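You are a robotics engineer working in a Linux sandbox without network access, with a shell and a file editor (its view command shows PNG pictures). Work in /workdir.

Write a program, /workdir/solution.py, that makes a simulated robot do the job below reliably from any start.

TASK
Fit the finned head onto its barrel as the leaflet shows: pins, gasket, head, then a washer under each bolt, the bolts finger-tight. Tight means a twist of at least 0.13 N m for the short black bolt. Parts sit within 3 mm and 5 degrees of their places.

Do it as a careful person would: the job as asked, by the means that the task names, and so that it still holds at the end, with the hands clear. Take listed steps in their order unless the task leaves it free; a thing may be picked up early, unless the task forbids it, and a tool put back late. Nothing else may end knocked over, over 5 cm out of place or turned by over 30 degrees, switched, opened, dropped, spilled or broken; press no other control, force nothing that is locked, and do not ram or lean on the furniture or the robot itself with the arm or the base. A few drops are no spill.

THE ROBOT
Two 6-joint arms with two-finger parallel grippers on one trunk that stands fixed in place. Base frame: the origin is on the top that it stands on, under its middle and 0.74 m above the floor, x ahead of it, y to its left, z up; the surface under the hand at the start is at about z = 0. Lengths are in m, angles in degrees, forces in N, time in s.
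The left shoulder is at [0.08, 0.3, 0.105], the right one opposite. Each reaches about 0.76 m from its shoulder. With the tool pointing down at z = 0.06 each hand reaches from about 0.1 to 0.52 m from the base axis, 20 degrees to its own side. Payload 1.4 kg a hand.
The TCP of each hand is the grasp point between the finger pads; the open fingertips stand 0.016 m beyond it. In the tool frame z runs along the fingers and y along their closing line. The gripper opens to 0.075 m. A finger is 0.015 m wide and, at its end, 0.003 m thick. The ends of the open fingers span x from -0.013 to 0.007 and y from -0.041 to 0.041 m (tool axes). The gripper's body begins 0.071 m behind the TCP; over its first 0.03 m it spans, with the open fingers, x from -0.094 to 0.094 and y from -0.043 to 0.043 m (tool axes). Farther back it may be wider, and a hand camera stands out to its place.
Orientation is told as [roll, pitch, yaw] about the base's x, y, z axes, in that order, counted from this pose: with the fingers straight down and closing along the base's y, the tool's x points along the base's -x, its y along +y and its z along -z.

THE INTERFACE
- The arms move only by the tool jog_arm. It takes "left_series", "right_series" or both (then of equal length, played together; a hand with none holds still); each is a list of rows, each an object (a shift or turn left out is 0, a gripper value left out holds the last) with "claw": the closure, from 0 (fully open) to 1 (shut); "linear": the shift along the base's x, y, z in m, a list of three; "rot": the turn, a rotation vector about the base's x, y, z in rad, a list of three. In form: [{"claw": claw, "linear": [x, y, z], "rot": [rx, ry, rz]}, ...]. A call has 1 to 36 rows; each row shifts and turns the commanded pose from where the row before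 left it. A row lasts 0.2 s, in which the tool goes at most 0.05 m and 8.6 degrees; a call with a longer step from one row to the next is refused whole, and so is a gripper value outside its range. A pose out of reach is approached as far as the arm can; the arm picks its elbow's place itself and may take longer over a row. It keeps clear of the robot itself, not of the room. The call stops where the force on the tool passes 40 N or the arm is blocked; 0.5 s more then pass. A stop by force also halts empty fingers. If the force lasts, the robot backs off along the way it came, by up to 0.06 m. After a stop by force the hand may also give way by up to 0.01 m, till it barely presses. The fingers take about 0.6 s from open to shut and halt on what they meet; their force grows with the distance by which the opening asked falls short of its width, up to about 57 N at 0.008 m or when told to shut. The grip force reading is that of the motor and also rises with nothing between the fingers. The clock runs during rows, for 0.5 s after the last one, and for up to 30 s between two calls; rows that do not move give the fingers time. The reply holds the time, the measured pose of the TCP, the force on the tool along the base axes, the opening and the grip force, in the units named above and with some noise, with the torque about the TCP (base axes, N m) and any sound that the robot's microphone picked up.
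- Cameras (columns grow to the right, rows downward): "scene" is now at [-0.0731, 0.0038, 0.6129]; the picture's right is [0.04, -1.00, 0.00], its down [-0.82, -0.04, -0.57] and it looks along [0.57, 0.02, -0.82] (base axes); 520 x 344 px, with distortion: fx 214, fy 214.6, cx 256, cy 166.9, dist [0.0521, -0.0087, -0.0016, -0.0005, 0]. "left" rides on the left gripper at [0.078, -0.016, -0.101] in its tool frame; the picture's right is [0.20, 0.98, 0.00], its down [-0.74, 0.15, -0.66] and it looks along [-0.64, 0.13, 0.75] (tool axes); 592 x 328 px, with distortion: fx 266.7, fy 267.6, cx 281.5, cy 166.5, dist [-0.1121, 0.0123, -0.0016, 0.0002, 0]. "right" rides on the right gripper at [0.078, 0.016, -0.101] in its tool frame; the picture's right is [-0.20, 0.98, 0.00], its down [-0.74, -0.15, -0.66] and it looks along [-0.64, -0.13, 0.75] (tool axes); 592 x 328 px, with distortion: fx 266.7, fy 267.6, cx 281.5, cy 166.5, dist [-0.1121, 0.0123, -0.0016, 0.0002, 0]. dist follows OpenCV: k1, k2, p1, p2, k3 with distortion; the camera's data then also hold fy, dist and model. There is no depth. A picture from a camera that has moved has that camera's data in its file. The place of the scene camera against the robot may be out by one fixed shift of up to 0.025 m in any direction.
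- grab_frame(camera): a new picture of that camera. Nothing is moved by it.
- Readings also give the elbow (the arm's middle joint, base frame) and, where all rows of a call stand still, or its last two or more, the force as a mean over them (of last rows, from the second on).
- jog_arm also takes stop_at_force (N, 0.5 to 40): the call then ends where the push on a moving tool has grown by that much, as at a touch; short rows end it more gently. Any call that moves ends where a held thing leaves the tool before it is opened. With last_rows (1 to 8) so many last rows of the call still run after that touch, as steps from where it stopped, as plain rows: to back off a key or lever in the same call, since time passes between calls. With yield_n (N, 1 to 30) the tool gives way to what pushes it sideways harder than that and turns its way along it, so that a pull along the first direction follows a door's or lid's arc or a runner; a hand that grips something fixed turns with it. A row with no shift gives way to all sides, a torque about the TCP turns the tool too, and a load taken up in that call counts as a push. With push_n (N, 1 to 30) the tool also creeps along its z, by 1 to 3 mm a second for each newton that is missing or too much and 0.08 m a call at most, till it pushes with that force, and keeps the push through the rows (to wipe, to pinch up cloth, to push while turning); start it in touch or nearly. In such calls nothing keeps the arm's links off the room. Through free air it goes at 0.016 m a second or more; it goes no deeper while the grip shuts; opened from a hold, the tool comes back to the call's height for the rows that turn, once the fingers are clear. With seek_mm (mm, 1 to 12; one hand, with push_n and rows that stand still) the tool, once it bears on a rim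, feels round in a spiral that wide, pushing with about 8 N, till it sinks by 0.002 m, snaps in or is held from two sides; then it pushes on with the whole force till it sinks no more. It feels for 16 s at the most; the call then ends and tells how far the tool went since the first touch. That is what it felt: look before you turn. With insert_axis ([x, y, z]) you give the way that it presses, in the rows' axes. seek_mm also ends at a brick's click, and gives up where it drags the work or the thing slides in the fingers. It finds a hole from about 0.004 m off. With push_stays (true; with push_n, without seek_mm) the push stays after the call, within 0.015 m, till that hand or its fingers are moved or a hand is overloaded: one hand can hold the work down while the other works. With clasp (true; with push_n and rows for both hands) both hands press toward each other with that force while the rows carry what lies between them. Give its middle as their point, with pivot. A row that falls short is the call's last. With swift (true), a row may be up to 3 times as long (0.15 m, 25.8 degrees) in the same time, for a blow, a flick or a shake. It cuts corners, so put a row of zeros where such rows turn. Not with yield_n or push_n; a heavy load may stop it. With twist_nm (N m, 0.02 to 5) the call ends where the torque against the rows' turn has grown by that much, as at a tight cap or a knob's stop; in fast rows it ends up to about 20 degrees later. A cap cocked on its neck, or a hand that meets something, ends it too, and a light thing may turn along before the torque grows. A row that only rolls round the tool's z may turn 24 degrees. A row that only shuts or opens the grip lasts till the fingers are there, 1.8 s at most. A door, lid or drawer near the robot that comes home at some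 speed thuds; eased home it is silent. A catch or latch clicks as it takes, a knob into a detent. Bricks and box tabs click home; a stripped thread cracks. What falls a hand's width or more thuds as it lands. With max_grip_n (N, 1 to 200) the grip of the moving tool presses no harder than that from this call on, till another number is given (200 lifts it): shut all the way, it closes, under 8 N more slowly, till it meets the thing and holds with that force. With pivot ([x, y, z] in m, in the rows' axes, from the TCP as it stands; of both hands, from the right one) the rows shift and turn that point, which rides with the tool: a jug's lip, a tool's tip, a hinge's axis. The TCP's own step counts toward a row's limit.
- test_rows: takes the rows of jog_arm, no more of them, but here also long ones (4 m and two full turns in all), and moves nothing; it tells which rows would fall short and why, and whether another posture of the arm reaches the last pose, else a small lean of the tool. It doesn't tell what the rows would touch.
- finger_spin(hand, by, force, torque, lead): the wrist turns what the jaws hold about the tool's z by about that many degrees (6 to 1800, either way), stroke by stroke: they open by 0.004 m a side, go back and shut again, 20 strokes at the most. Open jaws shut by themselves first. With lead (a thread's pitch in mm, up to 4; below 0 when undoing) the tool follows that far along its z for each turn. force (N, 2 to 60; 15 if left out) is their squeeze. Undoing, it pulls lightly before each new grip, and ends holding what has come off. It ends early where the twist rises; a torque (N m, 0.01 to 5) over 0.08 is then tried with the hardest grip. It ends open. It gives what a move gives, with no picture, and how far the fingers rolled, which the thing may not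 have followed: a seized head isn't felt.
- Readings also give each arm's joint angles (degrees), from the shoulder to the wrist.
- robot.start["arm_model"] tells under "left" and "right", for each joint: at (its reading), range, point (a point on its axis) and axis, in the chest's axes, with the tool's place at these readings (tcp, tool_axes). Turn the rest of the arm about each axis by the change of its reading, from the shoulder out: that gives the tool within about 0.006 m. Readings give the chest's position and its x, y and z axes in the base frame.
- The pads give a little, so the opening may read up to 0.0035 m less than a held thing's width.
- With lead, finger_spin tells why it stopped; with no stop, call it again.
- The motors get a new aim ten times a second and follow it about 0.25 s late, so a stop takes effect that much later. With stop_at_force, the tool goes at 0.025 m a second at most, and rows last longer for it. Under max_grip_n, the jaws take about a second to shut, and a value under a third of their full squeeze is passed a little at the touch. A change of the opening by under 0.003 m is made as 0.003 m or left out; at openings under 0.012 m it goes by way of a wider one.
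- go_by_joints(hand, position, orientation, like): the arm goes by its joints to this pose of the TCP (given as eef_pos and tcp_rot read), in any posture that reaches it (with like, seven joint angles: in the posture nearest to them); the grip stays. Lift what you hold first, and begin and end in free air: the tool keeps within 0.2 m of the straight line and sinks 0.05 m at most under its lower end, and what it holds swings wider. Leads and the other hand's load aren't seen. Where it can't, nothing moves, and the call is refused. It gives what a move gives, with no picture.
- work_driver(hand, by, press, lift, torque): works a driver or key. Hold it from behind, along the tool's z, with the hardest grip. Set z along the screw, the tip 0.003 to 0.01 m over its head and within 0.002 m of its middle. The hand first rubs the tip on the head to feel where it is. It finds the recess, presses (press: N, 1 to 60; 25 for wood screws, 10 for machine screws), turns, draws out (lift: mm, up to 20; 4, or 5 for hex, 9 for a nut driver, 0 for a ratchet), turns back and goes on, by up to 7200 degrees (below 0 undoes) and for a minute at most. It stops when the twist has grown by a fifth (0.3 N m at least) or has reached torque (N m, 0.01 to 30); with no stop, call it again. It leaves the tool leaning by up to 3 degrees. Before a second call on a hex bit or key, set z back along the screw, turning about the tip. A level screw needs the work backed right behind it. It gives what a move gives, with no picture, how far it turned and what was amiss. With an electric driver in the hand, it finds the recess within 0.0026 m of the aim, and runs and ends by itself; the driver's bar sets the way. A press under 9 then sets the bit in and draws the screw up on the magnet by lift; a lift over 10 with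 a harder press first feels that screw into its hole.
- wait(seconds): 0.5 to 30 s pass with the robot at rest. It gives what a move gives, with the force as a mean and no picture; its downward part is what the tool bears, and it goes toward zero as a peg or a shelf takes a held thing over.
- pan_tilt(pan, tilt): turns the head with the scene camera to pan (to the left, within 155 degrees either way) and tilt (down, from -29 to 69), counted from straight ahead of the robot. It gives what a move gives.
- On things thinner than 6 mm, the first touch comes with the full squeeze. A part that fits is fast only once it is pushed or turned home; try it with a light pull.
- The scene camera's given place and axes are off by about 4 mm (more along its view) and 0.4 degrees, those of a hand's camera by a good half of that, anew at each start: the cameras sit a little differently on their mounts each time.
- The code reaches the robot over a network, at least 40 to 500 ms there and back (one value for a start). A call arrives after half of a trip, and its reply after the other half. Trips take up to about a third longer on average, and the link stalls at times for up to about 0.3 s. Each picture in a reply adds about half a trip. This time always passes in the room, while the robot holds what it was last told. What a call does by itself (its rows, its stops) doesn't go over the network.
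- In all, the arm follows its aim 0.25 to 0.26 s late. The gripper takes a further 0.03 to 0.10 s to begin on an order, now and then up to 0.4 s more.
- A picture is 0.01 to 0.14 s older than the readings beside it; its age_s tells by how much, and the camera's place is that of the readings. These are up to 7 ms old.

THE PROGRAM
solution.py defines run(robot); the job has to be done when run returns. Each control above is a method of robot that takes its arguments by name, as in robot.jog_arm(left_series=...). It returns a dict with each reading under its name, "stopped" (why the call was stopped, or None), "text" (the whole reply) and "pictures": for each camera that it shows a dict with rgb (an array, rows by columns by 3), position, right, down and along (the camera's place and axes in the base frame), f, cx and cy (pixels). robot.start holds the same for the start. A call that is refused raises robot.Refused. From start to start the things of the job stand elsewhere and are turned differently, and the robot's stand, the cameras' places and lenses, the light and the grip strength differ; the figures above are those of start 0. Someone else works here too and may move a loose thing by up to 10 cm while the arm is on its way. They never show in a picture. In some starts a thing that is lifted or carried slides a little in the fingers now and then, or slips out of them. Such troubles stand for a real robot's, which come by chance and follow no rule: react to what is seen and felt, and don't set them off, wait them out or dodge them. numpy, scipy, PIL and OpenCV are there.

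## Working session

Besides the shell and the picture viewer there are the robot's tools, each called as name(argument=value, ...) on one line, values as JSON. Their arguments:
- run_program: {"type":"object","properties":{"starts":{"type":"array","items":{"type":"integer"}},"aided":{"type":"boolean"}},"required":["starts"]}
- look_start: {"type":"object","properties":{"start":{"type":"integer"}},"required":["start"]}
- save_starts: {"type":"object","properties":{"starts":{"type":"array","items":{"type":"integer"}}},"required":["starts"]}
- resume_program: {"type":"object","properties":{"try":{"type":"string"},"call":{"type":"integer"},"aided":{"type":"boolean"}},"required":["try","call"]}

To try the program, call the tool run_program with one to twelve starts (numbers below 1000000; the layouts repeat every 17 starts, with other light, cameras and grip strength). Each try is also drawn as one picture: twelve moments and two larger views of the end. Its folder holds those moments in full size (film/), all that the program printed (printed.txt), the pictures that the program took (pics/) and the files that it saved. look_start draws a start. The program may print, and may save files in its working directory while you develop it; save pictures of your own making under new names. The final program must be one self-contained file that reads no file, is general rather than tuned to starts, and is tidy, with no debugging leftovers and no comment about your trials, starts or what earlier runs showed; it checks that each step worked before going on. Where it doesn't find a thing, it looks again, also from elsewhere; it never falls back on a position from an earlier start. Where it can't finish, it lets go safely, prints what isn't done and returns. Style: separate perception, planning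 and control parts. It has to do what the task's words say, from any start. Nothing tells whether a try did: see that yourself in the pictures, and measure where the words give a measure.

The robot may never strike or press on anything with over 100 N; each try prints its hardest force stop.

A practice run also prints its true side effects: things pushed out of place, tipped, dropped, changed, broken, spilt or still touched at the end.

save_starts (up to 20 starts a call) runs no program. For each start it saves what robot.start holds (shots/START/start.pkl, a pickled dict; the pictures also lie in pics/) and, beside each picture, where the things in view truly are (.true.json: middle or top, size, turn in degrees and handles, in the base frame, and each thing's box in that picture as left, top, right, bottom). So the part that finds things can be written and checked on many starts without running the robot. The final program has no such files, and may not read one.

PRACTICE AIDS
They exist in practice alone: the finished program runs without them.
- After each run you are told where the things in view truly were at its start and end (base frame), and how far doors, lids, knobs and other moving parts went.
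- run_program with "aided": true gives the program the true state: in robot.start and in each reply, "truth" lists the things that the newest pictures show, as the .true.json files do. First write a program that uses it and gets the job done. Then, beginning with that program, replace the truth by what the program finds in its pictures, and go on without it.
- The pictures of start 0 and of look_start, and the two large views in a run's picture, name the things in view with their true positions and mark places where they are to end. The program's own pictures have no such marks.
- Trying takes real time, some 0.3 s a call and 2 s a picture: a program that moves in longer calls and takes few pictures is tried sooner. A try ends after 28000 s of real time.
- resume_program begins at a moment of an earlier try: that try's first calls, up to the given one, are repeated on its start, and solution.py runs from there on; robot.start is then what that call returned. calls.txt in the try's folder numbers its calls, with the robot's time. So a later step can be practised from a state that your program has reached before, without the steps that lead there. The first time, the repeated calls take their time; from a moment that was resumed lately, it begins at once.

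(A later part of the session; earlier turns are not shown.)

run_program(starts=[102,103,104,105,106,107,108,109,110,111,112,113], aided=true)

```text
start 102: the program ran to its end; ended at 436 s after 221 calls; force stops 0; side effects: none; picture: runs/048_start102/film.png
truly, at the start (base frame, m): finned cylinder barrel middle [0.321, 0.064, 0.045], turned -163.0 degrees; locating pin middle [0.311, 0.442, 0.012], turned -25.0 degrees; locating pin middle [0.44, 0.215, 0.02], turned 163.0 degrees; copper head gasket middle [0.379, 0.336, 0.023], turned -89.0 degrees; finned cylinder head middle [0.279, -0.151, 0.036], turned 166.0 degrees; thick washer middle [0.313, -0.247, 0.018], turned -90.0 degrees; thick washer middle [0.313, -0.297, 0.018], turned -90.0 degrees; thick washer middle [0.373, -0.247, 0.018], turned -90.0 degrees; thick washer middle [0.373, -0.297, 0.018], turned -90.0 degrees; short black bolt middle [0.443, -0.116, 0.037], turned -90.0 degrees; short black bolt middle [0.443, -0.166, 0.037], turned -90.0 degrees; short black bolt middle [0.425, -0.31, 0.016], turned 56.0 degrees; short black bolt middle [0.54, -0.212, 0.008], turned 44.0 degrees; gasket board middle [0.378, 0.301, 0.011], turned -89.0 degrees; bolt board middle [0.368, -0.191, 0.019], turned -90.0 degrees; leaflet middle [0.609, 0.106, 0.133], turned -89.0 degrees
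truly, at the end (base frame, m): finned cylinder barrel middle [0.321, 0.064, 0.045], turned -163.0 degrees; copper head gasket middle [0.338, 0.102, 0.091], turned -156.0 degrees; finned cylinder head middle [0.321, 0.064, 0.12], turned -163.0 degrees; thick washer middle [0.313, -0.247, 0.018], turned -90.0 degrees; thick washer middle [0.313, -0.297, 0.018], turned -90.0 degrees; thick washer middle [0.373, -0.247, 0.018], turned -90.0 degrees; thick washer middle [0.373, -0.297, 0.018], turned -90.0 degrees; short black bolt middle [0.443, -0.116, 0.037], turned -90.0 degrees; short black bolt middle [0.443, -0.166, 0.037], turned -90.0 degrees; short black bolt middle [0.425, -0.31, 0.016], turned 56.0 degrees; short black bolt middle [0.54, -0.212, 0.008], turned 44.0 degrees; gasket board middle [0.378, 0.302, 0.011], turned -89.0 degrees; white wiping cloth middle [0.304, -0.623, 0.018], its own corners [[0.345, -0.707, 0.001], [0.268, -0.67, 0.001], [0.257, -0.623, 0.001], [0.34, -0.493, 0.001]], 30% lying open; bolt board middle [0.368, -0.191, 0.019], turned -90.0 degrees; orange wiping cloth middle [0.065, -0.596, 0.015], its own corners [[0.021, -0.717, 0.01], [0.059, -0.639, 0.001], [0.13, -0.493, 0.001], [0.16, -0.615, 0.001]], 32% lying open

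start 103: the program ran to its end; ended at 550 s after 251 calls; force stops 0; side effects: none; picture: runs/048_start103/film.png
truly, at the start (base frame, m): finned cylinder barrel middle [0.326, -0.023, 0.045], turned 143.0 degrees; locating pin middle [0.404, 0.158, 0.02], turned -146.0 degrees; locating pin middle [0.451, 0.25, 0.02], turned 133.0 degrees; copper head gasket middle [0.36, 0.249, 0.023], turned -92.0 degrees; finned cylinder head middle [0.354, -0.233, 0.036], turned -90.0 degrees; thick washer middle [0.318, -0.344, 0.018], turned -90.0 degrees; thick washer middle [0.318, -0.394, 0.018], turned -90.0 degrees; thick washer middle [0.378, -0.344, 0.018], turned -90.0 degrees; thick washer middle [0.378, -0.394, 0.018], turned -90.0 degrees; short black bolt middle [0.449, -0.213, 0.037], turned -90.0 degrees; short black bolt middle [0.43, -0.455, 0.008], turned 112.0 degrees; short black bolt middle [0.448, -0.313, 0.037], turned -90.0 degrees; short black bolt middle [0.448, -0.363, 0.037], turned -90.0 degrees; bolt board middle [0.373, -0.288, 0.019], turned -90.0 degrees; gasket board middle [0.358, 0.215, 0.011], turned -92.0 degrees; leaflet middle [0.607, -0.017, 0.133], turned -92.0 degrees
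truly, at the end (base frame, m): finned cylinder barrel middle [0.326, -0.023, 0.045], turned 143.0 degrees; copper head gasket middle [0.332, -0.014, 0.091], turned 143.0 degrees; finned cylinder head middle [0.326, -0.023, 0.12], turned 143.0 degrees; thick washer middle [0.318, -0.344, 0.018], turned -90.0 degrees; thick washer middle [0.318, -0.394, 0.018], turned -90.0 degrees; thick washer middle [0.378, -0.344, 0.018], turned -90.0 degrees; thick washer middle [0.378, -0.394, 0.018], turned -90.0 degrees; short black bolt middle [0.449, -0.213, 0.037], turned -90.0 degrees; short black bolt middle [0.43, -0.455, 0.008], turned 112.0 degrees; short black bolt middle [0.448, -0.313, 0.037], turned -90.0 degrees; short black bolt middle [0.448, -0.363, 0.037], turned -90.0 degrees; bolt board middle [0.373, -0.288, 0.019], turned -90.0 degrees; gasket board middle [0.358, 0.214, 0.011], turned -92.0 degrees; white wiping cloth middle [0.304, -0.723, 0.018], its own corners [[0.345, -0.807, 0.001], [0.268, -0.77, 0.001], [0.257, -0.723, 0.001], [0.34, -0.593, 0.001]], 30% lying open

start 104: the program ran to its end; ended at 580 s after 269 calls; force stops 0; side effects: none; picture: runs/048_start104/film.png
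truly, at the start (base frame, m): finned cylinder barrel middle [0.347, 0.069, 0.045], turned -68.0 degrees; locating pin middle [0.412, 0.352, 0.02], turned -3.0 degrees; locating pin middle [0.342, 0.435, 0.012], turned -156.0 degrees; copper head gasket middle [0.319, 0.339, 0.023], turned -90.0 degrees; finned cylinder head middle [0.258, -0.133, 0.036], turned 36.0 degrees; thick washer middle [0.263, -0.247, 0.018], turned -90.0 degrees; thick washer middle [0.263, -0.297, 0.018], turned -90.0 degrees; thick washer middle [0.323, -0.247, 0.018], turned -90.0 degrees; thick washer middle [0.323, -0.297, 0.018], turned -90.0 degrees; short black bolt middle [0.363, -0.205, 0.016], turned 120.0 degrees; short black bolt middle [0.355, -0.115, 0.016], turned -179.0 degrees; short black bolt middle [0.392, -0.354, 0.008], turned -113.0 degrees; short black bolt middle [0.37, -0.269, 0.016], turned 36.0 degrees; gasket board middle [0.318, 0.304, 0.011], turned -90.0 degrees; bolt board middle [0.318, -0.191, 0.019], turned -90.0 degrees; leaflet middle [0.58, -0.022, 0.133], turned -90.0 degrees
truly, at the end (base frame, m): finned cylinder barrel middle [0.347, 0.069, 0.045], turned -68.0 degrees; locating pin middle [0.356, 0.026, 0.09], turned -52.0 degrees; copper head gasket middle [0.337, 0.065, 0.091], turned -69.0 degrees; finned cylinder head middle [0.34, -0.128, 0.036], turned 20.0 degrees; thick washer middle [0.263, -0.247, 0.018], turned -90.0 degrees; thick washer middle [0.263, -0.297, 0.018], turned -90.0 degrees; thick washer middle [0.323, -0.247, 0.018], turned -90.0 degrees; thick washer middle [0.323, -0.297, 0.018], turned -90.0 degrees; short black bolt middle [0.363, -0.205, 0.016], turned 120.0 degrees; short black bolt middle [0.392, -0.354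, 0.008], turned -113.0 degrees; short black bolt middle [0.37, -0.269, 0.016], turned 36.0 degrees; gasket board middle [0.318, 0.304, 0.011], turned -90.0 degrees; white wiping cloth middle [0.254, -0.623, 0.018], its own corners [[0.295, -0.707, 0.001], [0.218, -0.67, 0.001], [0.207, -0.623, 0.001], [0.29, -0.493, 0.001]], 30% lying open; bolt board middle [0.318, -0.191, 0.019], turned -90.0 degrees; orange wiping cloth middle [0.015, -0.596, 0.015], its own corners [[-0.029, -0.717, 0.01], [0.009, -0.639, 0.001], [0.08, -0.493, 0.001], [0.11, -0.615, 0.001]], 32% lying open

start 105: the program ran to its end; ended at 600 s after 270 calls; force stops 0; side effects: none; picture: runs/048_start105/film.png
truly, at the start (base frame, m): finned cylinder barrel middle [0.218, 0.115, 0.045], turned 164.0 degrees; locating pin middle [0.334, 0.435, 0.02], turned -13.0 degrees; locating pin middle [0.349, 0.483, 0.012], turned 41.0 degrees; copper head gasket middle [0.255, 0.375, 0.023], turned -83.0 degrees; finned cylinder head middle [0.216, -0.082, 0.036], turned -2.0 degrees; thick washer middle [0.213, -0.197, 0.018], turned -90.0 degrees; thick washer middle [0.213, -0.247, 0.018], turned -90.0 degrees; thick washer middle [0.273, -0.197, 0.018], turned -90.0 degrees; thick washer middle [0.273, -0.247, 0.018], turned -90.0 degrees; short black bolt middle [0.363, -0.039, 0.016], turned 115.0 degrees; short black bolt middle [0.306, -0.189, 0.02], turned 65.0 degrees; short black bolt middle [0.303, -0.096, 0.016], turned 50.0 degrees; short black bolt middle [0.343, -0.261, 0.016], turned 153.0 degrees; gasket board middle [0.258, 0.34, 0.011], turned -83.0 degrees; bolt board middle [0.268, -0.141, 0.019], turned -90.0 degrees; leaflet middle [0.511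, 0.01, 0.133], turned -88.0 degrees
truly, at the end (base frame, m): finned cylinder barrel middle [0.218, 0.115, 0.045], turned 164.0 degrees; locating pin middle [0.261, 0.111, 0.09], turned -85.0 degrees; locating pin middle [0.178, 0.134, 0.09], turned -44.0 degrees; copper head gasket middle [0.265, 0.2, 0.052], turned -160.0 degrees; finned cylinder head middle [0.102, -0.072, 0.028], turned 127.0 degrees; thick washer middle [0.213, -0.197, 0.018], turned -90.0 degrees; thick washer middle [0.213, -0.247, 0.018], turned -90.0 degrees; thick washer middle [0.273, -0.197, 0.018], turned -90.0 degrees; thick washer middle [0.273, -0.247, 0.018], turned -90.0 degrees; short black bolt middle [0.362, -0.039, 0.016], turned 164.0 degrees; short black bolt middle [0.305, -0.189, 0.02], turned 114.0 degrees; short black bolt middle [0.304, -0.097, 0.016], turned 9.0 degrees; short black bolt middle [0.343, -0.262, 0.016], turned -166.0 degrees; gasket board middle [0.258, 0.34, 0.011], turned -83.0 degrees; leaflet middle [0.511, 0.01, 0.133], turned -88.0 degrees; white wiping cloth middle [0.204, -0.573, 0.018], its own corners [[0.245, -0.657, 0.001], [0.168, -0.62, 0.001], [0.157, -0.573, 0.001], [0.24, -0.443, 0.001]], 30% lying open

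start 106: the program ran to its end; ended at 537 s after 232 calls; force stops 0; side effects: none; picture: runs/048_start106/film.png
truly, at the start (base frame, m): finned cylinder barrel middle [0.34, 0.033, 0.045], turned -178.0 degrees; locating pin middle [0.385, 0.194, 0.013], turned -76.0 degrees; locating pin middle [0.391, 0.311, 0.02], turned -80.0 degrees; copper head gasket middle [0.296, 0.286, 0.023], turned -76.0 degrees; finned cylinder head middle [0.264, -0.157, 0.036], turned 32.0 degrees; thick washer middle [0.26, -0.277, 0.018], turned -91.0 degrees; thick washer middle [0.259, -0.327, 0.018], turned -91.0 degrees; thick washer middle [0.32, -0.278, 0.018], turned -91.0 degrees; thick washer middle [0.319, -0.328, 0.018], turned -91.0 degrees; short black bolt middle [0.392, -0.148, 0.037], turned -91.0 degrees; short black bolt middle [0.365, -0.323, 0.016], turned 105.0 degrees; short black bolt middle [0.286, -0.388, 0.008], turned -32.0 degrees; short black bolt middle [0.363, -0.241, 0.016], turned 80.0 degrees; bolt board middle [0.316, -0.222, 0.019], turned -91.0 degrees; gasket board middle [0.304, 0.252, 0.011], turned -76.0 degrees; leaflet middle [0.569, -0.024, 0.133], turned -94.0 degrees
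truly, at the end (base frame, m): finned cylinder barrel middle [0.34, 0.033, 0.045], turned -178.0 degrees; locating pin middle [0.382, 0.042, 0.09], turned -7.0 degrees; locating pin middle [0.296, 0.039, 0.09], turned -128.0 degrees; copper head gasket middle [0.362, 0.166, 0.018], turned -154.0 degrees; finned cylinder head middle [0.175, -0.069, 0.029], turned 107.0 degrees; thick washer middle [0.26, -0.277, 0.018], turned -91.0 degrees; thick washer middle [0.259, -0.327, 0.018], turned -91.0 degrees; thick washer middle [0.32, -0.278, 0.018], turned -91.0 degrees; thick washer middle [0.319, -0.328, 0.018], turned -91.0 degrees; short black bolt middle [0.392, -0.148, 0.037], turned -91.0 degrees; short black bolt middle [0.364, -0.323, 0.016], turned 154.0 degrees; short black bolt middle [0.286, -0.388, 0.008], turned -32.0 degrees; short black bolt middle [0.362, -0.241, 0.016], turned 121.0 degrees; gasket board middle [0.304, 0.252, 0.011], turned -76.0 degrees; bolt board middle [0.316, -0.222, 0.019], turned -91.0 degrees; white wiping cloth middle [0.254, -0.673, 0.018], its own corners [[0.295, -0.757, 0.001], [0.218, -0.72, 0.001], [0.207, -0.673, 0.001], [0.29, -0.543, 0.001]], 30% lying open

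start 107: the program ran to its end; ended at 475 s after 195 calls; force stops 0; side effects: none; picture: runs/048_start107/film.png
truly, at the start (base frame, m): finned cylinder barrel middle [0.316, 0.07, 0.045], turned -106.0 degrees; locating pin middle [0.292, 0.267, 0.02], turned -162.0 degrees; locating pin middle [0.434, 0.343, 0.02], turned 176.0 degrees; copper head gasket middle [0.331, 0.375, 0.023], turned -82.0 degrees; finned cylinder head middle [0.313, -0.145, 0.036], turned -94.0 degrees; thick washer middle [0.313, -0.247, 0.018], turned -90.0 degrees; thick washer middle [0.313, -0.297, 0.018], turned -90.0 degrees; thick washer middle [0.373, -0.247, 0.018], turned -90.0 degrees; thick washer middle [0.373, -0.297, 0.018], turned -90.0 degrees; short black bolt middle [0.413, -0.096, 0.016], turned 60.0 degrees; short black bolt middle [0.443, -0.166, 0.037], turned -90.0 degrees; short black bolt middle [0.443, -0.216, 0.037], turned -90.0 degrees; short black bolt middle [0.428, -0.326, 0.013], turned -49.0 degrees; gasket board middle [0.335, 0.34, 0.011], turned -82.0 degrees; bolt board middle [0.368, -0.191, 0.019], turned -90.0 degrees; leaflet middle [0.629, 0.031, 0.133], turned -90.0 degrees
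truly, at the end (base frame, m): finned cylinder barrel middle [0.316, 0.07, 0.045], turned -106.0 degrees; copper head gasket middle [0.362, 0.232, 0.014], turned -97.0 degrees; finned cylinder head middle [0.317, 0.07, 0.118], turned -105.0 degrees; thick washer middle [0.313, -0.247, 0.018], turned -90.0 degrees; thick washer middle [0.313, -0.297, 0.018], turned -90.0 degrees; thick washer middle [0.373, -0.247, 0.018], turned -90.0 degrees; thick washer middle [0.373, -0.297, 0.018], turned -90.0 degrees; short black bolt middle [0.413, -0.096, 0.016], turned 59.0 degrees; short black bolt middle [0.443, -0.166, 0.037], turned -90.0 degrees; short black bolt middle [0.443, -0.216, 0.037], turned -90.0 degrees; short black bolt middle [0.427, -0.326, 0.013], turned -50.0 degrees; gasket board middle [0.335, 0.341, 0.011], turned -82.0 degrees; white wiping cloth middle [0.304, -0.623, 0.018], its own corners [[0.345, -0.707, 0.001], [0.268, -0.67, 0.001], [0.257, -0.623, 0.001], [0.34, -0.493, 0.001]], 30% lying open; bolt board middle [0.368, -0.191, 0.019], turned -90.0 degrees; orange wiping cloth middle [0.065, -0.596, 0.015], its own corners [[0.021, -0.717, 0.01], [0.059, -0.639, 0.001], [0.13, -0.493, 0.001], [0.16, -0.615, 0.001]], 32% lying open

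start 108: the program ran to its end; ended at 802 s after 346 calls; force stops 0; side effects: none; picture: runs/048_start108/film.png
truly, at the start (base frame, m): finned cylinder barrel middle [0.358, 0.019, 0.045], turned -90.0 degrees; locating pin middle [0.31, 0.172, 0.02], turned 119.0 degrees; locating pin middle [0.378, 0.196, 0.02], turned 69.0 degrees; copper head gasket middle [0.367, 0.279, 0.023], turned -81.0 degrees; finned cylinder head middle [0.277, -0.178, 0.036], turned 123.0 degrees; thick washer middle [0.313, -0.297, 0.018], turned -90.0 degrees; thick washer middle [0.313, -0.347, 0.018], turned -90.0 degrees; thick washer middle [0.373, -0.297, 0.018], turned -90.0 degrees; thick washer middle [0.373, -0.347, 0.018], turned -90.0 degrees; short black bolt middle [0.443, -0.166, 0.037], turned -90.0 degrees; short black bolt middle [0.443, -0.216, 0.037], turned -90.0 degrees; short black bolt middle [0.431, -0.366, 0.016], turned -52.0 degrees; short black bolt middle [0.419, -0.3, 0.016], turned 3.0 degrees; gasket board middle [0.371, 0.244, 0.011], turned -81.0 degrees; bolt board middle [0.368, -0.241, 0.019], turned -90.0 degrees; leaflet middle [0.625, -0.025, 0.133], turned -91.0 degrees
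truly, at the end (base frame, m): finned cylinder barrel middle [0.358, 0.019, 0.045], turned -90.0 degrees; locating pin middle [0.35, -0.024, 0.09], turned 101.0 degrees; locating pin middle [0.35, 0.062, 0.09], turned 79.0 degrees; copper head gasket middle [0.387, 0.157, 0.019], turned -90.0 degrees; finned cylinder head middle [0.312, -0.097, 0.061], turned 180.0 degrees; thick washer middle [0.313, -0.297, 0.018], turned -90.0 degrees; thick washer middle [0.313, -0.347, 0.018], turned -90.0 degrees; thick washer middle [0.373, -0.297, 0.018], turned -90.0 degrees; thick washer middle [0.373, -0.347, 0.018], turned -90.0 degrees; short black bolt middle [0.443, -0.166, 0.037], turned -90.0 degrees; short black bolt middle [0.443, -0.216, 0.037], turned -90.0 degrees; short black bolt middle [0.431, -0.366, 0.016], turned -52.0 degrees; short black bolt middle [0.419, -0.3, 0.016], turned 3.0 degrees; bolt board middle [0.368, -0.241, 0.019], turned -90.0 degrees; gasket board middle [0.371, 0.244, 0.011], turned -81.0 degrees; leaflet middle [0.625, -0.025, 0.133], turned -91.0 degrees

start 109: the program ran to its end; ended at 535 s after 249 calls; force stops 0; side effects: none; picture: runs/048_start109/film.png
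truly, at the start (base frame, m): finned cylinder barrel middle [0.277, 0.073, 0.045], turned 18.0 degrees; locating pin middle [0.185, 0.234, 0.02], turned 34.0 degrees; locating pin middle [0.328, 0.415, 0.012], turned -12.0 degrees; copper head gasket middle [0.269, 0.339, 0.023], turned -90.0 degrees; finned cylinder head middle [0.187, -0.126, 0.036], turned 117.0 degrees; thick washer middle [0.213, -0.247, 0.018], turned -90.0 degrees; thick washer middle [0.213, -0.297, 0.018], turned -90.0 degrees; thick washer middle [0.273, -0.247, 0.018], turned -90.0 degrees; thick washer middle [0.273, -0.297, 0.018], turned -90.0 degrees; short black bolt middle [0.308, -0.094, 0.016], turned 76.0 degrees; short black bolt middle [0.404, -0.102, 0.008], turned 161.0 degrees; short black bolt middle [0.343, -0.216, 0.037], turned -90.0 degrees; short black bolt middle [0.264, -0.346, 0.008], turned -44.0 degrees; gasket board middle [0.268, 0.304, 0.011], turned -90.0 degrees; bolt board middle [0.268, -0.191, 0.019], turned -90.0 degrees; leaflet middle [0.521, 0.027, 0.133], turned -87.0 degrees
truly, at the end (base frame, m): finned cylinder barrel middle [0.277, 0.073, 0.045], turned 18.0 degrees; locating pin middle [0.238, 0.052, 0.09], turned -26.0 degrees; copper head gasket middle [0.276, 0.168, 0.064], turned -18.0 degrees; finned cylinder head middle [0.35, -0.06, 0.035], turned 21.0 degrees; thick washer middle [0.213, -0.247, 0.018], turned -90.0 degrees; thick washer middle [0.213, -0.297, 0.018], turned -90.0 degrees; thick washer middle [0.273, -0.247, 0.018], turned -90.0 degrees; thick washer middle [0.273, -0.297, 0.018], turned -90.0 degrees; short black bolt middle [0.308, -0.094, 0.016], turned 76.0 degrees; short black bolt middle [0.404, -0.102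, 0.008], turned 161.0 degrees; short black bolt middle [0.343, -0.216, 0.037], turned -90.0 degrees; short black bolt middle [0.264, -0.346, 0.008], turned -44.0 degrees; gasket board middle [0.268, 0.304, 0.011], turned -90.0 degrees; bolt board middle [0.268, -0.191, 0.019], turned -90.0 degrees; white wiping cloth middle [0.204, -0.623, 0.018], its own corners [[0.245, -0.707, 0.001], [0.168, -0.67, 0.001], [0.157, -0.623, 0.001], [0.24, -0.493, 0.001]], 30% lying open

start 110: the program ran to its end; ended at 505 s after 213 calls; force stops 0; side effects: none; picture: runs/048_start110/film.png
truly, at the start (base frame, m): finned cylinder barrel middle [0.243, 0.057, 0.045], turned 97.0 degrees; locating pin middle [0.35, 0.293, 0.02], turned 136.0 degrees; copper head gasket middle [0.272, 0.341, 0.023], turned -95.0 degrees; finned cylinder head middle [0.223, -0.151, 0.036], turned -162.0 degrees; thick washer middle [0.213, -0.247, 0.018], turned -90.0 degrees; thick washer middle [0.213, -0.297, 0.018], turned -90.0 degrees; thick washer middle [0.273, -0.247, 0.018], turned -90.0 degrees; thick washer middle [0.273, -0.297, 0.018], turned -90.0 degrees; short black bolt middle [0.343, -0.116, 0.037], turned -90.0 degrees; short black bolt middle [0.343, -0.166, 0.037], turned -90.0 degrees; short black bolt middle [0.249, -0.343, 0.013], turned -104.0 degrees; short black bolt middle [0.341, -0.31, 0.016], turned -179.0 degrees; gasket board middle [0.268, 0.306, 0.011], turned -95.0 degrees; bolt board middle [0.268, -0.191, 0.019], turned -90.0 degrees; leaflet middle [0.533, 0.106, 0.133], turned -91.0 degrees; white wiping cloth middle [0.204, -0.623, 0.018], its own corners [[0.245, -0.707, 0.001], [0.168, -0.67, 0.001], [0.157, -0.623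, 0.001], [0.24, -0.493, 0.001]], 30% lying open
truly, at the end (base frame, m): finned cylinder barrel middle [0.243, 0.057, 0.045], turned 97.0 degrees; copper head gasket middle [0.305, 0.157, 0.046], turned 153.0 degrees; finned cylinder head middle [0.243, 0.056, 0.118], turned 97.0 degrees; thick washer middle [0.213, -0.247, 0.018], turned -90.0 degrees; thick washer middle [0.213, -0.297, 0.018], turned -90.0 degrees; thick washer middle [0.273, -0.247, 0.018], turned -90.0 degrees; thick washer middle [0.273, -0.297, 0.018], turned -90.0 degrees; short black bolt middle [0.343, -0.116, 0.037], turned -90.0 degrees; short black bolt middle [0.343, -0.166, 0.037], turned -90.0 degrees; short black bolt middle [0.249, -0.343, 0.013], turned -107.0 degrees; short black bolt middle [0.341, -0.311, 0.016], turned -130.0 degrees; gasket board middle [0.268, 0.307, 0.011], turned -95.0 degrees; white wiping cloth middle [0.204, -0.623, 0.018], its own corners [[0.245, -0.707, 0.001], [0.168, -0.67, 0.001], [0.157, -0.623, 0.001], [0.24, -0.493, 0.001]], 30% lying open; bolt board middle [0.268, -0.191, 0.019], turned -90.0 degrees; leaflet middle [0.533, 0.106, 0.133], turned -91.0 degrees

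start 111: the program ran to its end; ended at 1108 s after 373 calls; force stops 0; side effects: hj right is still touched; picture: runs/048_start111/film.png
truly, at the start (base frame, m): finned cylinder barrel middle [0.289, 0.075, 0.045], turned 112.0 degrees; locating pin middle [0.347, 0.345, 0.02], turned 155.0 degrees; copper head gasket middle [0.26, 0.382, 0.023], turned -89.0 degrees; finned cylinder head middle [0.248, -0.136, 0.036], turned -90.0 degrees; thick washer middle [0.213, -0.247, 0.018], turned -90.0 degrees; thick washer middle [0.213, -0.297, 0.018], turned -90.0 degrees; thick washer middle [0.273, -0.247, 0.018], turned -90.0 degrees; thick washer middle [0.273, -0.297, 0.018], turned -90.0 degrees; short black bolt middle [0.343, -0.116, 0.037], turned -90.0 degrees; short black bolt middle [0.34, -0.34, 0.008], turned -117.0 degrees; short black bolt middle [0.343, -0.216, 0.037], turned -90.0 degrees; short black bolt middle [0.322, -0.297, 0.016], turned -141.0 degrees; gasket board middle [0.259, 0.347, 0.011], turned -89.0 degrees; bolt board middle [0.268, -0.191, 0.019], turned -90.0 degrees; leaflet middle [0.511, 0.012, 0.133], turned -87.0 degrees; white wiping cloth middle [0.204, -0.623, 0.018], its own corners [[0.245, -0.707, 0.001], [0.168, -0.67, 0.001], [0.157, -0.623, 0.001], [0.24, -0.493, 0.001]], 30% lying open
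truly, at the end (base frame, m): finned cylinder barrel middle [0.289, 0.075, 0.045], turned 112.0 degrees; locating pin middle [0.325, 0.251, 0.013], turned 61.0 degrees; locating pin middle [0.28, 0.118, 0.09], turned 145.0 degrees; copper head gasket middle [0.26, 0.382, 0.023], turned -89.0 degrees; finned cylinder head middle [0.248, -0.136, 0.036], turned -90.0 degrees; thick washer middle [0.213, -0.247, 0.018], turned -90.0 degrees; thick washer middle [0.213, -0.297, 0.018], turned -90.0 degrees; thick washer middle [0.273, -0.247, 0.018], turned -90.0 degrees; thick washer middle [0.273, -0.297, 0.018], turned -90.0 degrees; short black bolt middle [0.343, -0.116, 0.037], turned -90.0 degrees; short black bolt middle [0.34, -0.34, 0.008], turned -117.0 degrees; short black bolt middle [0.343, -0.216, 0.037], turned -90.0 degrees; short black bolt middle [0.322, -0.297, 0.016], turned -141.0 degrees; bolt board middle [0.268, -0.191, 0.019], turned -90.0 degrees; gasket board middle [0.26, 0.347, 0.011], turned -89.0 degrees; white wiping cloth middle [0.204, -0.623, 0.018], its own corners [[0.245, -0.707, 0.001], [0.168, -0.67, 0.001], [0.157, -0.623, 0.001], [0.24, -0.493, 0.001]], 30% lying open

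start 112: the program ran to its end; ended at 543 s after 237 calls; force stops 0; side effects: none; picture: runs/048_start112/film.png
truly, at the start (base frame, m): finned cylinder barrel middle [0.308, 0.069, 0.045], turned -90.0 degrees; locating pin middle [0.269, 0.257, 0.02], turned 30.0 degrees; locating pin middle [0.253, 0.279, 0.02], turned -128.0 degrees; copper head gasket middle [0.317, 0.382, 0.023], turned -80.0 degrees; finned cylinder head middle [0.231, -0.118, 0.036], turned -66.0 degrees; thick washer middle [0.263, -0.244, 0.018], turned -88.0 degrees; thick washer middle [0.264, -0.294, 0.018], turned -88.0 degrees; thick washer middle [0.322, -0.242, 0.018], turned -88.0 degrees; thick washer middle [0.324, -0.292, 0.018], turned -88.0 degrees; short black bolt middle [0.387, -0.32, 0.013], turned -144.0 degrees; short black bolt middle [0.39, -0.159, 0.037], turned -88.0 degrees; short black bolt middle [0.33, -0.141, 0.016], turned 160.0 degrees; short black bolt middle [0.28, -0.347, 0.008], turned -68.0 degrees; gasket board middle [0.322, 0.348, 0.011], turned -80.0 degrees; bolt board middle [0.316, -0.187, 0.019], turned -88.0 degrees; leaflet middle [0.542, -0.002, 0.133], turned -89.0 degrees
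truly, at the end (base frame, m): finned cylinder barrel middle [0.308, 0.069, 0.045], turned -90.0 degrees; copper head gasket middle [0.354, 0.183, 0.01], turned -95.0 degrees; finned cylinder head middle [0.308, 0.068, 0.118], turned -90.0 degrees; thick washer middle [0.263, -0.244, 0.018], turned -88.0 degrees; thick washer middle [0.264, -0.294, 0.018], turned -88.0 degrees; thick washer middle [0.322, -0.242, 0.018], turned -88.0 degrees; thick washer middle [0.324, -0.292, 0.018], turned -88.0 degrees; short black bolt middle [0.387, -0.32, 0.013], turned -144.0 degrees; short black bolt middle [0.39, -0.159, 0.037], turned -88.0 degrees; short black bolt middle [0.33, -0.141, 0.016], turned 160.0 degrees; short black bolt middle [0.28, -0.347, 0.008], turned -68.0 degrees; gasket board middle [0.322, 0.348, 0.011], turned -80.0 degrees; white wiping cloth middle [0.254, -0.623, 0.018], its own corners [[0.295, -0.707, 0.001], [0.218, -0.67, 0.001], [0.207, -0.623, 0.001], [0.29, -0.493, 0.001]], 30% lying open; bolt board middle [0.316, -0.187, 0.019], turned -88.0 degrees; orange wiping cloth middle [0.015, -0.596, 0.015], its own corners [[-0.029, -0.717, 0.01], [0.009, -0.639, 0.001], [0.08, -0.493, 0.001], [0.11, -0.615, 0.001]], 32% lying open

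start 113: the program ran to its end; ended at 461 s after 199 calls; force stops 0; side effects: none; picture: runs/048_start113/film.png
truly, at the start (base frame, m): finned cylinder barrel middle [0.293, 0.021, 0.045], turned 158.0 degrees; locating pin middle [0.274, 0.367, 0.012], turned 4.0 degrees; locating pin middle [0.381, 0.377, 0.012], turned -3.0 degrees; copper head gasket middle [0.309, 0.279, 0.023], turned -89.0 degrees; finned cylinder head middle [0.232, -0.185, 0.036], turned -114.0 degrees; thick washer middle [0.263, -0.297, 0.018], turned -90.0 degrees; thick washer middle [0.263, -0.347, 0.018], turned -90.0 degrees; thick washer middle [0.323, -0.297, 0.018], turned -90.0 degrees; thick washer middle [0.323, -0.347, 0.018], turned -90.0 degrees; short black bolt middle [0.393, -0.166, 0.037], turned -90.0 degrees; short black bolt middle [0.314, -0.401, 0.008], turned -4.0 degrees; short black bolt middle [0.337, -0.205, 0.016], turned 7.0 degrees; short black bolt middle [0.395, -0.349, 0.016], turned -169.0 degrees; bolt board middle [0.318, -0.241, 0.019], turned -90.0 degrees; gasket board middle [0.308, 0.244, 0.011], turned -89.0 degrees; leaflet middle [0.551, -0.054, 0.133], turned -93.0 degrees
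truly, at the end (base frame, m): finned cylinder barrel middle [0.293, 0.021, 0.045], turned 158.0 degrees; copper head gasket middle [0.404, 0.138, 0.008], turned 85.0 degrees; finned cylinder head middle [0.293, 0.021, 0.118], turned 159.0 degrees; thick washer middle [0.263, -0.297, 0.018], turned -90.0 degrees; thick washer middle [0.263, -0.347, 0.018], turned -90.0 degrees; thick washer middle [0.323, -0.297, 0.018], turned -90.0 degrees; thick washer middle [0.323, -0.347, 0.018], turned -90.0 degrees; short black bolt middle [0.393, -0.166, 0.037], turned -90.0 degrees; short black bolt middle [0.314, -0.401, 0.008], turned -4.0 degrees; short black bolt middle [0.337, -0.206, 0.016], turned -34.0 degrees; short black bolt middle [0.395, -0.348, 0.016], turned 155.0 degrees; bolt board middle [0.318, -0.241, 0.019], turned -90.0 degrees; gasket board middle [0.308, 0.244, 0.011], turned -90.0 degrees; white wiping cloth middle [0.254, -0.673, 0.018], its own corners [[0.295, -0.757, 0.001], [0.218, -0.72, 0.001], [0.207, -0.673, 0.001], [0.29, -0.543, 0.001]], 30% lying open
```

```bash
cd /workdir/runs; for s in 102 103 104 105 106 107 108 109 110 112 113; do echo == $s; awk '/===== 2 gasket/{f=1} f' 048_start$s/out.txt | grep -E "INJECT d|trying|aslant|inspect|PLAN|touched|gripped|GAVE|=====|Error" | cut -c1-150 | head -22; done
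```

```text
== 102
[111 214s c23] ===== 2 gasket 0
[111 214s c24] PLAN gasket left cost 0.7  at [395.82 338.09  24.37] tilt 10 -> 10
[121 230s c24]    gripped 0.0291
trying again, because the arm stopped in row 8 (left hand): the held thing left the tool
[135 257s c26]    aslant 0.80 0.94 tilt 0.3 [396.25 338.79  24.1 ] {vs true [22.7  0.1  0. ] tilt 0}
[137 262s c27] PLAN gasket left cost 1.0  at [398.47 337.87  24.39] tilt 10 -> 10
[144 275s c27]    gripped 0.0291
[148 284s c29] INJECT drop gasket share 0.95
trying again, because the arm INJECTED: the held thing left the tool
[159 311s c31]    inspect gasket score 0.52 shown 0.93 [-0.41 -0.02 -2.06 -0.16  0.26  0.04] {vs true [-20.6 -27.5  -2.1] tilt 0}
[160 312s c31] ===== 3 head 0
[160 312s c31] PLAN head right cost 0.2  at [ 285.85 -150.23   35.63] tilt 25 -> 25
[167 324s c31]    gripped 0.0273
[171 332s c33] INJECT drop head share 0.27
trying again, because the arm INJECTED: the held thing left the tool
[184 358s c37]    aslant 0.83 0.90 tilt 0.2 [ 299.47 -124.65    8.3 ] {vs true [-0.4 -0.1  0.2] tilt 0}
[186 366s c39] PLAN head left cost 0.1  at [ 299.77 -124.48   36.19] tilt 25 -> 25
[198 390s c39]    gripped 0.0273
[218 426s c43]    inspect head score 0.83 shown 1.00 [ 0.88  0.43  0.85  0.19 -0.27 -0.31] {vs true [0.7 0.3 0.9] tilt 0}
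== 103
[106 241s c25] ===== 2 gasket 0
[106 241s c26] PLAN gasket left cost 0.8  at [375.69 248.18  24.32] tilt 10 -> 10
[115 257s c26]    gripped 0.0291
[119 265s c28] INJECT drop gasket share 0.21
trying again, because the arm INJECTED: the held thing left the tool
[132 294s c29]    aslant 0.79 0.79 tilt 0.3 [383.44 210.69  24.36] {vs true [21.5 -8.4  0.2] tilt 0}
[134 300s c30] PLAN gasket left cost 1.8  at [384.71 210.99  24.32] tilt 10 -> 10
[143 317s c30]    gripped 0.0258
trying again, because the arm stopped in row 12 (left hand): the held thing left the tool
[155 341s c33]    aslant 0.80 0.92 tilt 3.3 [386.21 208.64  23.95] {vs true [21.5 -8.4 -0.3] tilt 3}
[157 346s c34] PLAN gasket left cost 2.0  at [386.42 208.68  24.  ] tilt 13 -> 10
[168 367s c34]    gripped 0.0258
[197 414s c36]    inspect gasket score 0.83 shown 0.87 [-0.5  -0.69  0.71  0.25 -0.64  0.31] {vs true [ 0.1 -0.9  0.8] tilt 0}
[198 416s c36] ===== 3 head 0
[198 416s c36] PLAN head right cost 0.9  at [ 356.73 -234.19   35.62] tilt 33 -> 33
[205 432s c37]    gripped 0.0273
[209 442s c39] INJECT drop head share 0.40
trying again, because the arm INJECTED: the held thing left the tool
[222 476s c43]    aslant 0.88 0.95 tilt 0.3 [ 325.29 -206.25    7.72] {vs true [-0.4 -0.2 -0.4] tilt 0}
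[224 486s c45] PLAN head right cost 0.6  at [ 325.99 -205.37   35.41] tilt 15 -> 15
[231 501s c45]    gripped 0.0273
[248 537s c47]    inspect head score 0.86 shown 1.00 [ 0.66  0.04 -0.3   0.01  0.12 -0.01] {vs true [ 0.7  0.  -0.3] tilt 0}
== 104
[104 219s c23] ===== 2 gasket 0
[104 219s c23] PLAN gasket left cost 0.4  at [335.39 345.15  24.43] tilt 0 -> 0
[110 231s c24]    gripped 0.0288
[114 239s c25] INJECT drop gasket share 0.31
trying again, because the arm INJECTED: the held thing left the tool
[127 272s c28]    aslant 0.81 0.83 tilt 0.0 [358.26 316.28  24.64] {vs true [19.   0.3  0.7] tilt 0}
[129 278s c29] PLAN gasket left cost 3.1  at [359.37 315.86  24.63] tilt 14 -> 14
[136 290s c29]    touched down [-0.42 -0.6  -2.75 -0.04  1.02 -0.18] F [-1.1 -0.2 -0.6]
[137 291s c29]    gripped 0.0283
[154 320s c31]    inspect gasket score 0.71 shown 1.00 [-0.61  0.66 -0.21  0.19 -0.75 -0.84] {vs true [-0.9  0.7 -0.4] tilt 0}
[155 322s c31] ===== 3 head 0
[155 322s c31] PLAN head right cost 0.7  at [ 269.58 -128.57   35.85] tilt 33 -> 33
[162 340s c31]    gripped 0.0274
[166 352s c34] INJECT drop head share 0.95
trying again, because the arm INJECTED: the held thing left the tool
[177 384s c36]    inspect head score 0.17 shown 0.97 [ 0.21 -0.39  1.93 -0.16  0.6   0.02] {vs true [  7.5 196.7  85.9] tilt 152}
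[183 398s c37]    aslant 0.48 0.35 tilt 13.6 [630.73 -58.12  72.81] {vs true [287.9  64.4  64.1] tilt 152}
trying again, because the head isn't found
[196 425s c39]    inspect head score 0.16 shown 0.98 [ 0.41 -0.75  0.58 -0.99 -0.38  0.16] {vs true [  7.2 196.7  84.6] tilt 152}
trying again, because the head isn't found
[215 464s c41]    inspect head score 0.15 shown 0.98 [ 0.58 -0.76  0.43 -1.08 -0.13 -0.04] {vs true [  7.5 196.8  84.4] tilt 152}
trying again, because the head isn't found
== 105
[107 220s c25] ===== 2 gasket 0
[107 220s c25] PLAN gasket left cost 0.4  at [267.69 375.77  24.29] tilt 0 -> 0
[114 233s c26]    gripped 0.0293
[118 240s c28] INJECT drop gasket share 0.73
trying again, because the arm INJECTED: the held thing left the tool
[129 270s c29]    inspect gasket score 0.60 shown 0.89 [ 0.32 -0.67 -1.99 -0.34 -0.22  0.26] {vs true [-43.7 -75.1  37. ] tilt 43}
[130 271s c29] ===== 3 head 0
[130 271s c30] PLAN head right cost 2.0 detour at [216.35 -82.46  35.56] tilt 15 -> 15
[139 291s c31]    gripped 0.0274
[148 312s c31] PLAN head right cost 0.3  at [215.63 -81.97  35.56] tilt 25 -> 25
[155 325s c31]    gripped 0.0274
[157 328s c34] INJECT drop head share 0.96
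trying again, because the arm INJECTED: the held thing left the tool
[170 362s c36]    aslant 0.38 0.48 tilt 31.4 [429.39  60.73 -40.94] {vs true [341.1 134.7 -45.2] tilt 149}
trying again, because the head isn't found
[192 418s c39]    aslant 0.32 0.83 tilt 23.3 [ 390.19 -126.27  -11.43] {vs true [298.5 -53.6 -13.9] tilt 149}
trying again, because the head isn't found
[213 463s c42]    aslant 0.23 0.61 tilt 7.7 [ 467.2  -140.06   21.12] {vs true [361.7 -64.8  20.7] tilt 149}
trying again, because the head isn't found
[234 516s c45]    aslant 0.41 0.84 tilt 34.8 [ 419.69 -116.93  -32.98] {vs true [332.9 -44.  -38.1] tilt 149}
trying again, because the head isn't found
[255 567s c49]    aslant 0.25 0.79 tilt 9.8 [ 513.97 -118.23   15.78] {vs true [406.6 -47.   15.2] tilt 149}
== 106
[110 261s c37] ===== 2 gasket 0
[110 261s c37] PLAN gasket left cost 0.7  at [310.86 290.57  24.31] tilt 10 -> 10
[118 279s c37]    gripped 0.0289
[122 287s c39] INJECT drop gasket share 0.68
trying again, because the arm INJECTED: the held thing left the tool
[133 319s c41]    inspect gasket score 0.69 shown 0.93 [-0.21  0.03 -1.62 -0.17  0.11  0.08] {vs true [ -22.6 -122.    71.4] tilt 3}
[134 321s c41] ===== 3 head 0
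[134 321s c41] PLAN head right cost 0.5  at [ 269.06 -156.14   35.74] tilt 25 -> 25
[146 346s c42]    gripped 0.0274
[150 357s c43] INJECT drop head share 0.80
trying again, because the arm INJECTED: the held thing left the tool
[163 394s c45]    aslant 0.25 0.70 tilt 25.2 [ 452.27 -148.11  -18.4 ] {vs true [284.5 -78.9 -22.1] tilt 154}
trying again, because the head isn't found
[178 425s c47]    aslant 0.29 0.70 tilt 9.8 [536.82   3.36  23.51] {vs true [362.   71.7  22.1] tilt 154}
trying again, because the head isn't found
[193 455s c49]    aslant 0.26 0.69 tilt 17.4 [ 454.65 -161.61   -6.19] {vs true [283.4 -94.3  -8.5] tilt 154}
trying again, because the head isn't found
[208 487s c51]    aslant 0.37 0.14 tilt 8.7 [539.98  -3.5   24.21] {vs true [363.7  67.1  22.9] tilt 154}
trying again, because the head isn't found
[223 520s c53]    aslant 0.34 0.51 tilt 30.1 [ 449.34 -161.    -20.55] {vs true [283.7 -94.2 -25.3] tilt 154}
trying again, because the head isn't found
AssertionError: too many retries
== 107
[102 252s c26] ===== 2 gasket 0
[102 252s c26] PLAN gasket left cost 0.4  at [347.92 381.83  24.22] tilt 0 -> 0
[111 271s c26]    gripped 0.029
[115 279s c28] INJECT drop gasket share 0.62
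trying again, because the arm INJECTED: the held thing left the tool
[126 307s c30]    inspect gasket score 0.69 shown 0.91 [ 0.32 -0.85 -1.73 -0.14  0.1  -0.07] {vs true [ -56.3 -159.8   75.3] tilt 11}
[127 309s c30] ===== 3 head 0
[127 309s c30] PLAN head right cost 0.1  at [ 323.29 -139.86   35.75] tilt 25 -> 25
[135 326s c30]    gripped 0.0273
[139 335s c32] INJECT drop head share 0.43
trying again, because the arm INJECTED: the held thing left the tool
[150 361s c33]    inspect head score 0.19 shown 0.98 [-0.26 -0.11  0.1   0.33 -0.13  0.42] {vs true [-17.3 145.7  81.1] tilt 3}
[157 383s c37]    aslant 0.82 0.80 tilt 3.6 [341.97 -67.81  12.5 ] {vs true [0.6 1.4 1.4] tilt 3}
[160 397s c38] PLAN head right cost 0.4  at [342.17 -71.51  39.97] tilt 27 -> 25
[167 412s c38]    gripped 0.0273
[192 460s c40]    inspect head score 0.89 shown 1.00 [-0.55 -0.71 -0.56  0.07  0.17  0.04] {vs true [-1.5 -0.7  1.4] tilt 0}
== 108
[108 221s c26] ===== 2 gasket 0
[108 221s c26] PLAN gasket left cost 0.7  at [369.94 285.34  24.33] tilt 10 -> 10
[114 233s c26]    gripped 0.0291
[118 240s c27] INJECT drop gasket share 0.57
trying again, because the arm INJECTED: the held thing left the tool
[129 268s c30]    inspect gasket score 0.68 shown 0.93 [-0.53  0.05 -1.2  -0.1   0.16 -0.09] {vs true [ -40.5 -137.9   70.8] tilt 3}
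[130 270s c30] ===== 3 head 0
[130 270s c30] PLAN head right cost 0.5  at [ 269.38 -174.19   35.67] tilt 25 -> 25
[139 288s c30]    gripped 0.0273
[143 299s c32] INJECT drop head share 0.68
trying again, because the arm INJECTED: the held thing left the tool
[156 333s c36]    aslant 0.30 0.64 tilt 27.4 [ 487.26 -160.71  -13.54] {vs true [195.9 -68.2 -49.8] tilt 36}
[171 368s c40]    aslant 0.37 0.73 tilt 24.0 [307.63 -82.12  28.05] {vs true [ 3.4 -1.  -7.5] tilt 36}
[177 386s c44]    aslant 0.32 0.93 tilt 10.3 [307.98 -84.4   17.41] {vs true [  1.2   3.8 -16.2] tilt 36}
[183 400s c47]    aslant 0.31 0.76 tilt 9.9 [306.26 -84.01  18.06] {vs true [  1.2   3.8 -15.5] tilt 36}
[189 415s c50]    aslant 0.49 0.70 tilt 29.4 [304.   -76.94  34.29] {vs true [-0.4  1.8 -2.4] tilt 36}
trying again, because the head isn't found
[195 436s c54]    aslant 0.28 0.90 tilt 12.7 [301.46 -82.73  21.6 ] {vs true [ -0.8   4.  -12.2] tilt 36}
[210 467s c57]    aslant 0.47 0.80 tilt 29.4 [304.21 -77.25  35.37] {vs true [-0.1  1.5 -1.3] tilt 36}
[216 482s c61]    aslant 0.34 0.67 tilt 12.7 [305.6  -83.11  22.57] {vs true [  1.3   3.3 -11.2] tilt 36}
[223 502s c64]    aslant 0.34 0.69 tilt 21.6 [294.68 -76.12  23.19] {vs true [ -5.1   7.1 -11.9] tilt 36}
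[229 515s c67]    aslant 0.35 0.64 tilt 10.6 [297.86 -75.74  22.94] {vs true [ -7.7  11.8 -10.6] tilt 36}
== 109
[110 229s c28] ===== 2 gasket 0
[110 229s c28] PLAN gasket left cost 0.6  at [281.83 337.21  24.31] tilt 0 -> 0
[119 244s c28]    gripped 0.026
[123 252s c30] INJECT drop gasket share 0.65
trying again, because the arm INJECTED: the held thing left the tool
[134 282s c32]    inspect gasket score 0.61 shown 0.96 [-0.21 -0.03 -1.69 -0.22  0.32 -0.1 ] {vs true [   4.2 -105.5   25.3] tilt 35}
[135 283s c32] ===== 3 head 0
[135 283s c32] PLAN head right cost 0.5  at [ 184.64 -126.84   35.63] tilt 15 -> 15
[143 300s c33]    gripped 0.0272
[147 309s c35] INJECT drop head share 0.85
trying again, because the arm INJECTED: the held thing left the tool
[158 338s c36]    inspect head score 0.17 shown 0.95 [-0.92 -0.22  0.89  0.15  0.28  0.52] {vs true [-73.8 132.7  85.9] tilt 139}
[164 354s c38]    aslant 0.21 0.58 tilt 2.5 [290.15 124.02  42.84] {vs true [-60.5 185.   36. ] tilt 139}
trying again, because the head isn't found
[177 381s c40]    inspect head score 0.17 shown 0.95 [-0.43 -0.99  0.6  -0.43 -0.   -0.05] {vs true [-73.4 132.2  85.6] tilt 139}
[183 398s c41]    aslant 0.33 0.47 tilt 2.7 [ 478.34 -115.57   23.34] {vs true [129.7 -53.1  16.5] tilt 139}
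trying again, because the head isn't found
[196 422s c43]    inspect head score 0.17 shown 0.95 [-0.28  0.06  0.19  0.54 -0.19 -0.16] {vs true [-73.4 132.8  85.2] tilt 139}
[202 440s c45]    aslant 0.27 0.66 tilt 14.1 [454.06  26.    31.89] {vs true [109.   92.8  24.2] tilt 139}
trying again, because the head isn't found
[215 465s c46]    inspect head score 0.16 shown 0.95 [-0.3  -0.23  0.28  0.09 -0.07 -0.35] {vs true [-73.3 132.7  85.3] tilt 139}
[221 482s c48]    aslant 0.24 0.54 tilt 12.0 [ 457.5  -100.56   25.21] {vs true [113.1 -42.5  17.8] tilt 139}
== 110
[105 242s c30] ===== 2 gasket 0
[105 242s c30] PLAN gasket left cost 0.5  at [292.1  338.5   24.21] tilt 0 -> 0
[116 264s c30]    gripped 0.0259
[120 272s c32] INJECT drop gasket share 0.78
trying again, because the arm INJECTED: the held thing left the tool
[131 307s c34]    inspect gasket score 0.67 shown 0.98 [ 0.05 -0.35 -1.72 -0.15  0.26  0.05] {vs true [-48.  -98.   43.2] tilt 48}
[132 309s c34] ===== 3 head 0
[132 309s c34] PLAN head right cost 0.5  at [ 232.46 -152.33   35.86] tilt 25 -> 25
[139 326s c35]    gripped 0.0274
trying again, because the arm stopped in row 6 (right hand): the held thing left the tool
[152 358s c39]    aslant 0.78 0.99 tilt 0.1 [ 232.58 -152.15    7.92] {vs true [ 1.4  0.2 -0.2] tilt 0}
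[154 365s c40] PLAN head left cost 0.5  at [ 232.46 -151.77   35.7 ] tilt 25 -> 25
[163 390s c40]    gripped 0.0274
[165 394s c42] INJECT drop head share 0.75
trying again, because the arm INJECTED: the held thing left the tool
[174 416s c44]    inspect head score 0.24 shown 0.93 [ 0.05  0.24 -0.27  0.37 -0.32 -0.61] {vs true [21.9 20.1 -4.3] tilt 12}
[180 431s c47]    aslant 0.50 0.15 tilt 14.0 [238.71  38.04  98.01] {vs true [4.  0.6 1. ] tilt 12}
[182 438s c48] PLAN head left cost 0.7  at [230.01  39.22 124.58] tilt 28 -> 15
[190 456s c48]    gripped 0.0274
[210 492s c50]    inspect head score 0.80 shown 1.00 [-0.16 -0.05 -0.55  0.15  0.37  0.31] {vs true [0.  0.9 1.5] tilt 0}
== 112
[106 243s c27] ===== 2 gasket 0
[106 243s c28] PLAN gasket left cost 0.4  at [323.96 386.26  24.2 ] tilt 0 -> 0
[114 260s c28]    gripped 0.029
trying again, because the arm stopped in row 10 (left hand): the held thing left the tool
[128 293s c30]    aslant 0.70 0.87 tilt 0.1 [324.93 391.55  24.09] {vs true [23.   3.6 -0. ] tilt 0}
[130 300s c31] PLAN gasket left cost 1.0  at [324.3  391.48  24.23] tilt 10 -> 10
[137 315s c32]    gripped 0.0287
[141 326s c33] INJECT drop gasket share 0.90
trying again, because the arm INJECTED: the held thing left the tool
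[152 356s c35]    inspect gasket score 0.66 shown 0.96 [-0.07  0.44 -1.74  0.18 -0.19  0.16] {vs true [-55.1 -88.6  43.2] tilt 55}
[153 358s c35] ===== 3 head 0
[153 358s c35] PLAN head right cost 0.3  at [ 225.01 -116.45   35.78] tilt 25 -> 25
[161 376s c35]    gripped 0.0273
[165 386s c37] INJECT drop head share 0.96
trying again, because the arm INJECTED: the held thing left the tool
[176 418s c39]    inspect head score 0.24 shown 0.98 [ 1.17 -1.11 -1.71 -0.43  0.68  0.03] {vs true [ 4.5 12.1 -7.7] tilt 9}
[182 435s c40]    aslant 0.20 0.89 tilt 10.1 [385.37 127.27  38.55] {vs true [ 85.9  74.3 -60. ] tilt 9}
[197 463s c42]    aslant 0.80 0.41 tilt 8.2 [299.91  53.14  99.6 ] {vs true [-0.4 -0.7  1.2] tilt 9}
[199 470s c43] PLAN head left cost 0.1  at [298.16  61.52 126.24] tilt 31 -> 25
[208 486s c43]    gripped 0.0273
[234 530s c45]    inspect head score 0.88 shown 1.00 [ 2.    0.42 -1.16  0.67  0.88  0.52] {vs true [2.4 1.1 0.8] tilt 0}
== 113
[113 255s c27] ===== 2 gasket 0
[113 255s c27] PLAN gasket left cost 0.4  at [311.39 279.39  24.36] tilt 0 -> 0
[120 269s c27]    gripped 0.0292
[124 278s c30] INJECT drop gasket share 0.92
trying again, because the arm INJECTED: the held thing left the tool
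[135 312s c32]    inspect gasket score 0.63 shown 0.98 [-0.37 -0.17 -1.69 -0.08 -0.26  0.03] {vs true [-107.2 -107.    81.3] tilt 175}
[136 313s c32] ===== 3 head 0
[136 313s c32] PLAN head right cost 0.5  at [ 222.99 -185.62   35.59] tilt 15 -> 15
[144 335s c32]    gripped 0.0273
[148 344s c34] INJECT drop head share 0.29
trying again, because the arm INJECTED: the held thing left the tool
[161 376s c38]    aslant 0.79 0.97 tilt 0.6 [ 252.76 -142.27   10.18] {vs true [-1.2 -0.3  2.2] tilt 0}
[163 385s c39] PLAN head right cost 0.5  at [ 255.96 -141.88   37.62] tilt 15 -> 15
[171 402s c39]    gripped 0.0273
[196 448s c42]    inspect head score 0.82 shown 1.00 [-0.52 -0.44 -0.6   0.06 -0.13  0.16] {vs true [-0.6 -0.5  1.4] tilt 0}
```

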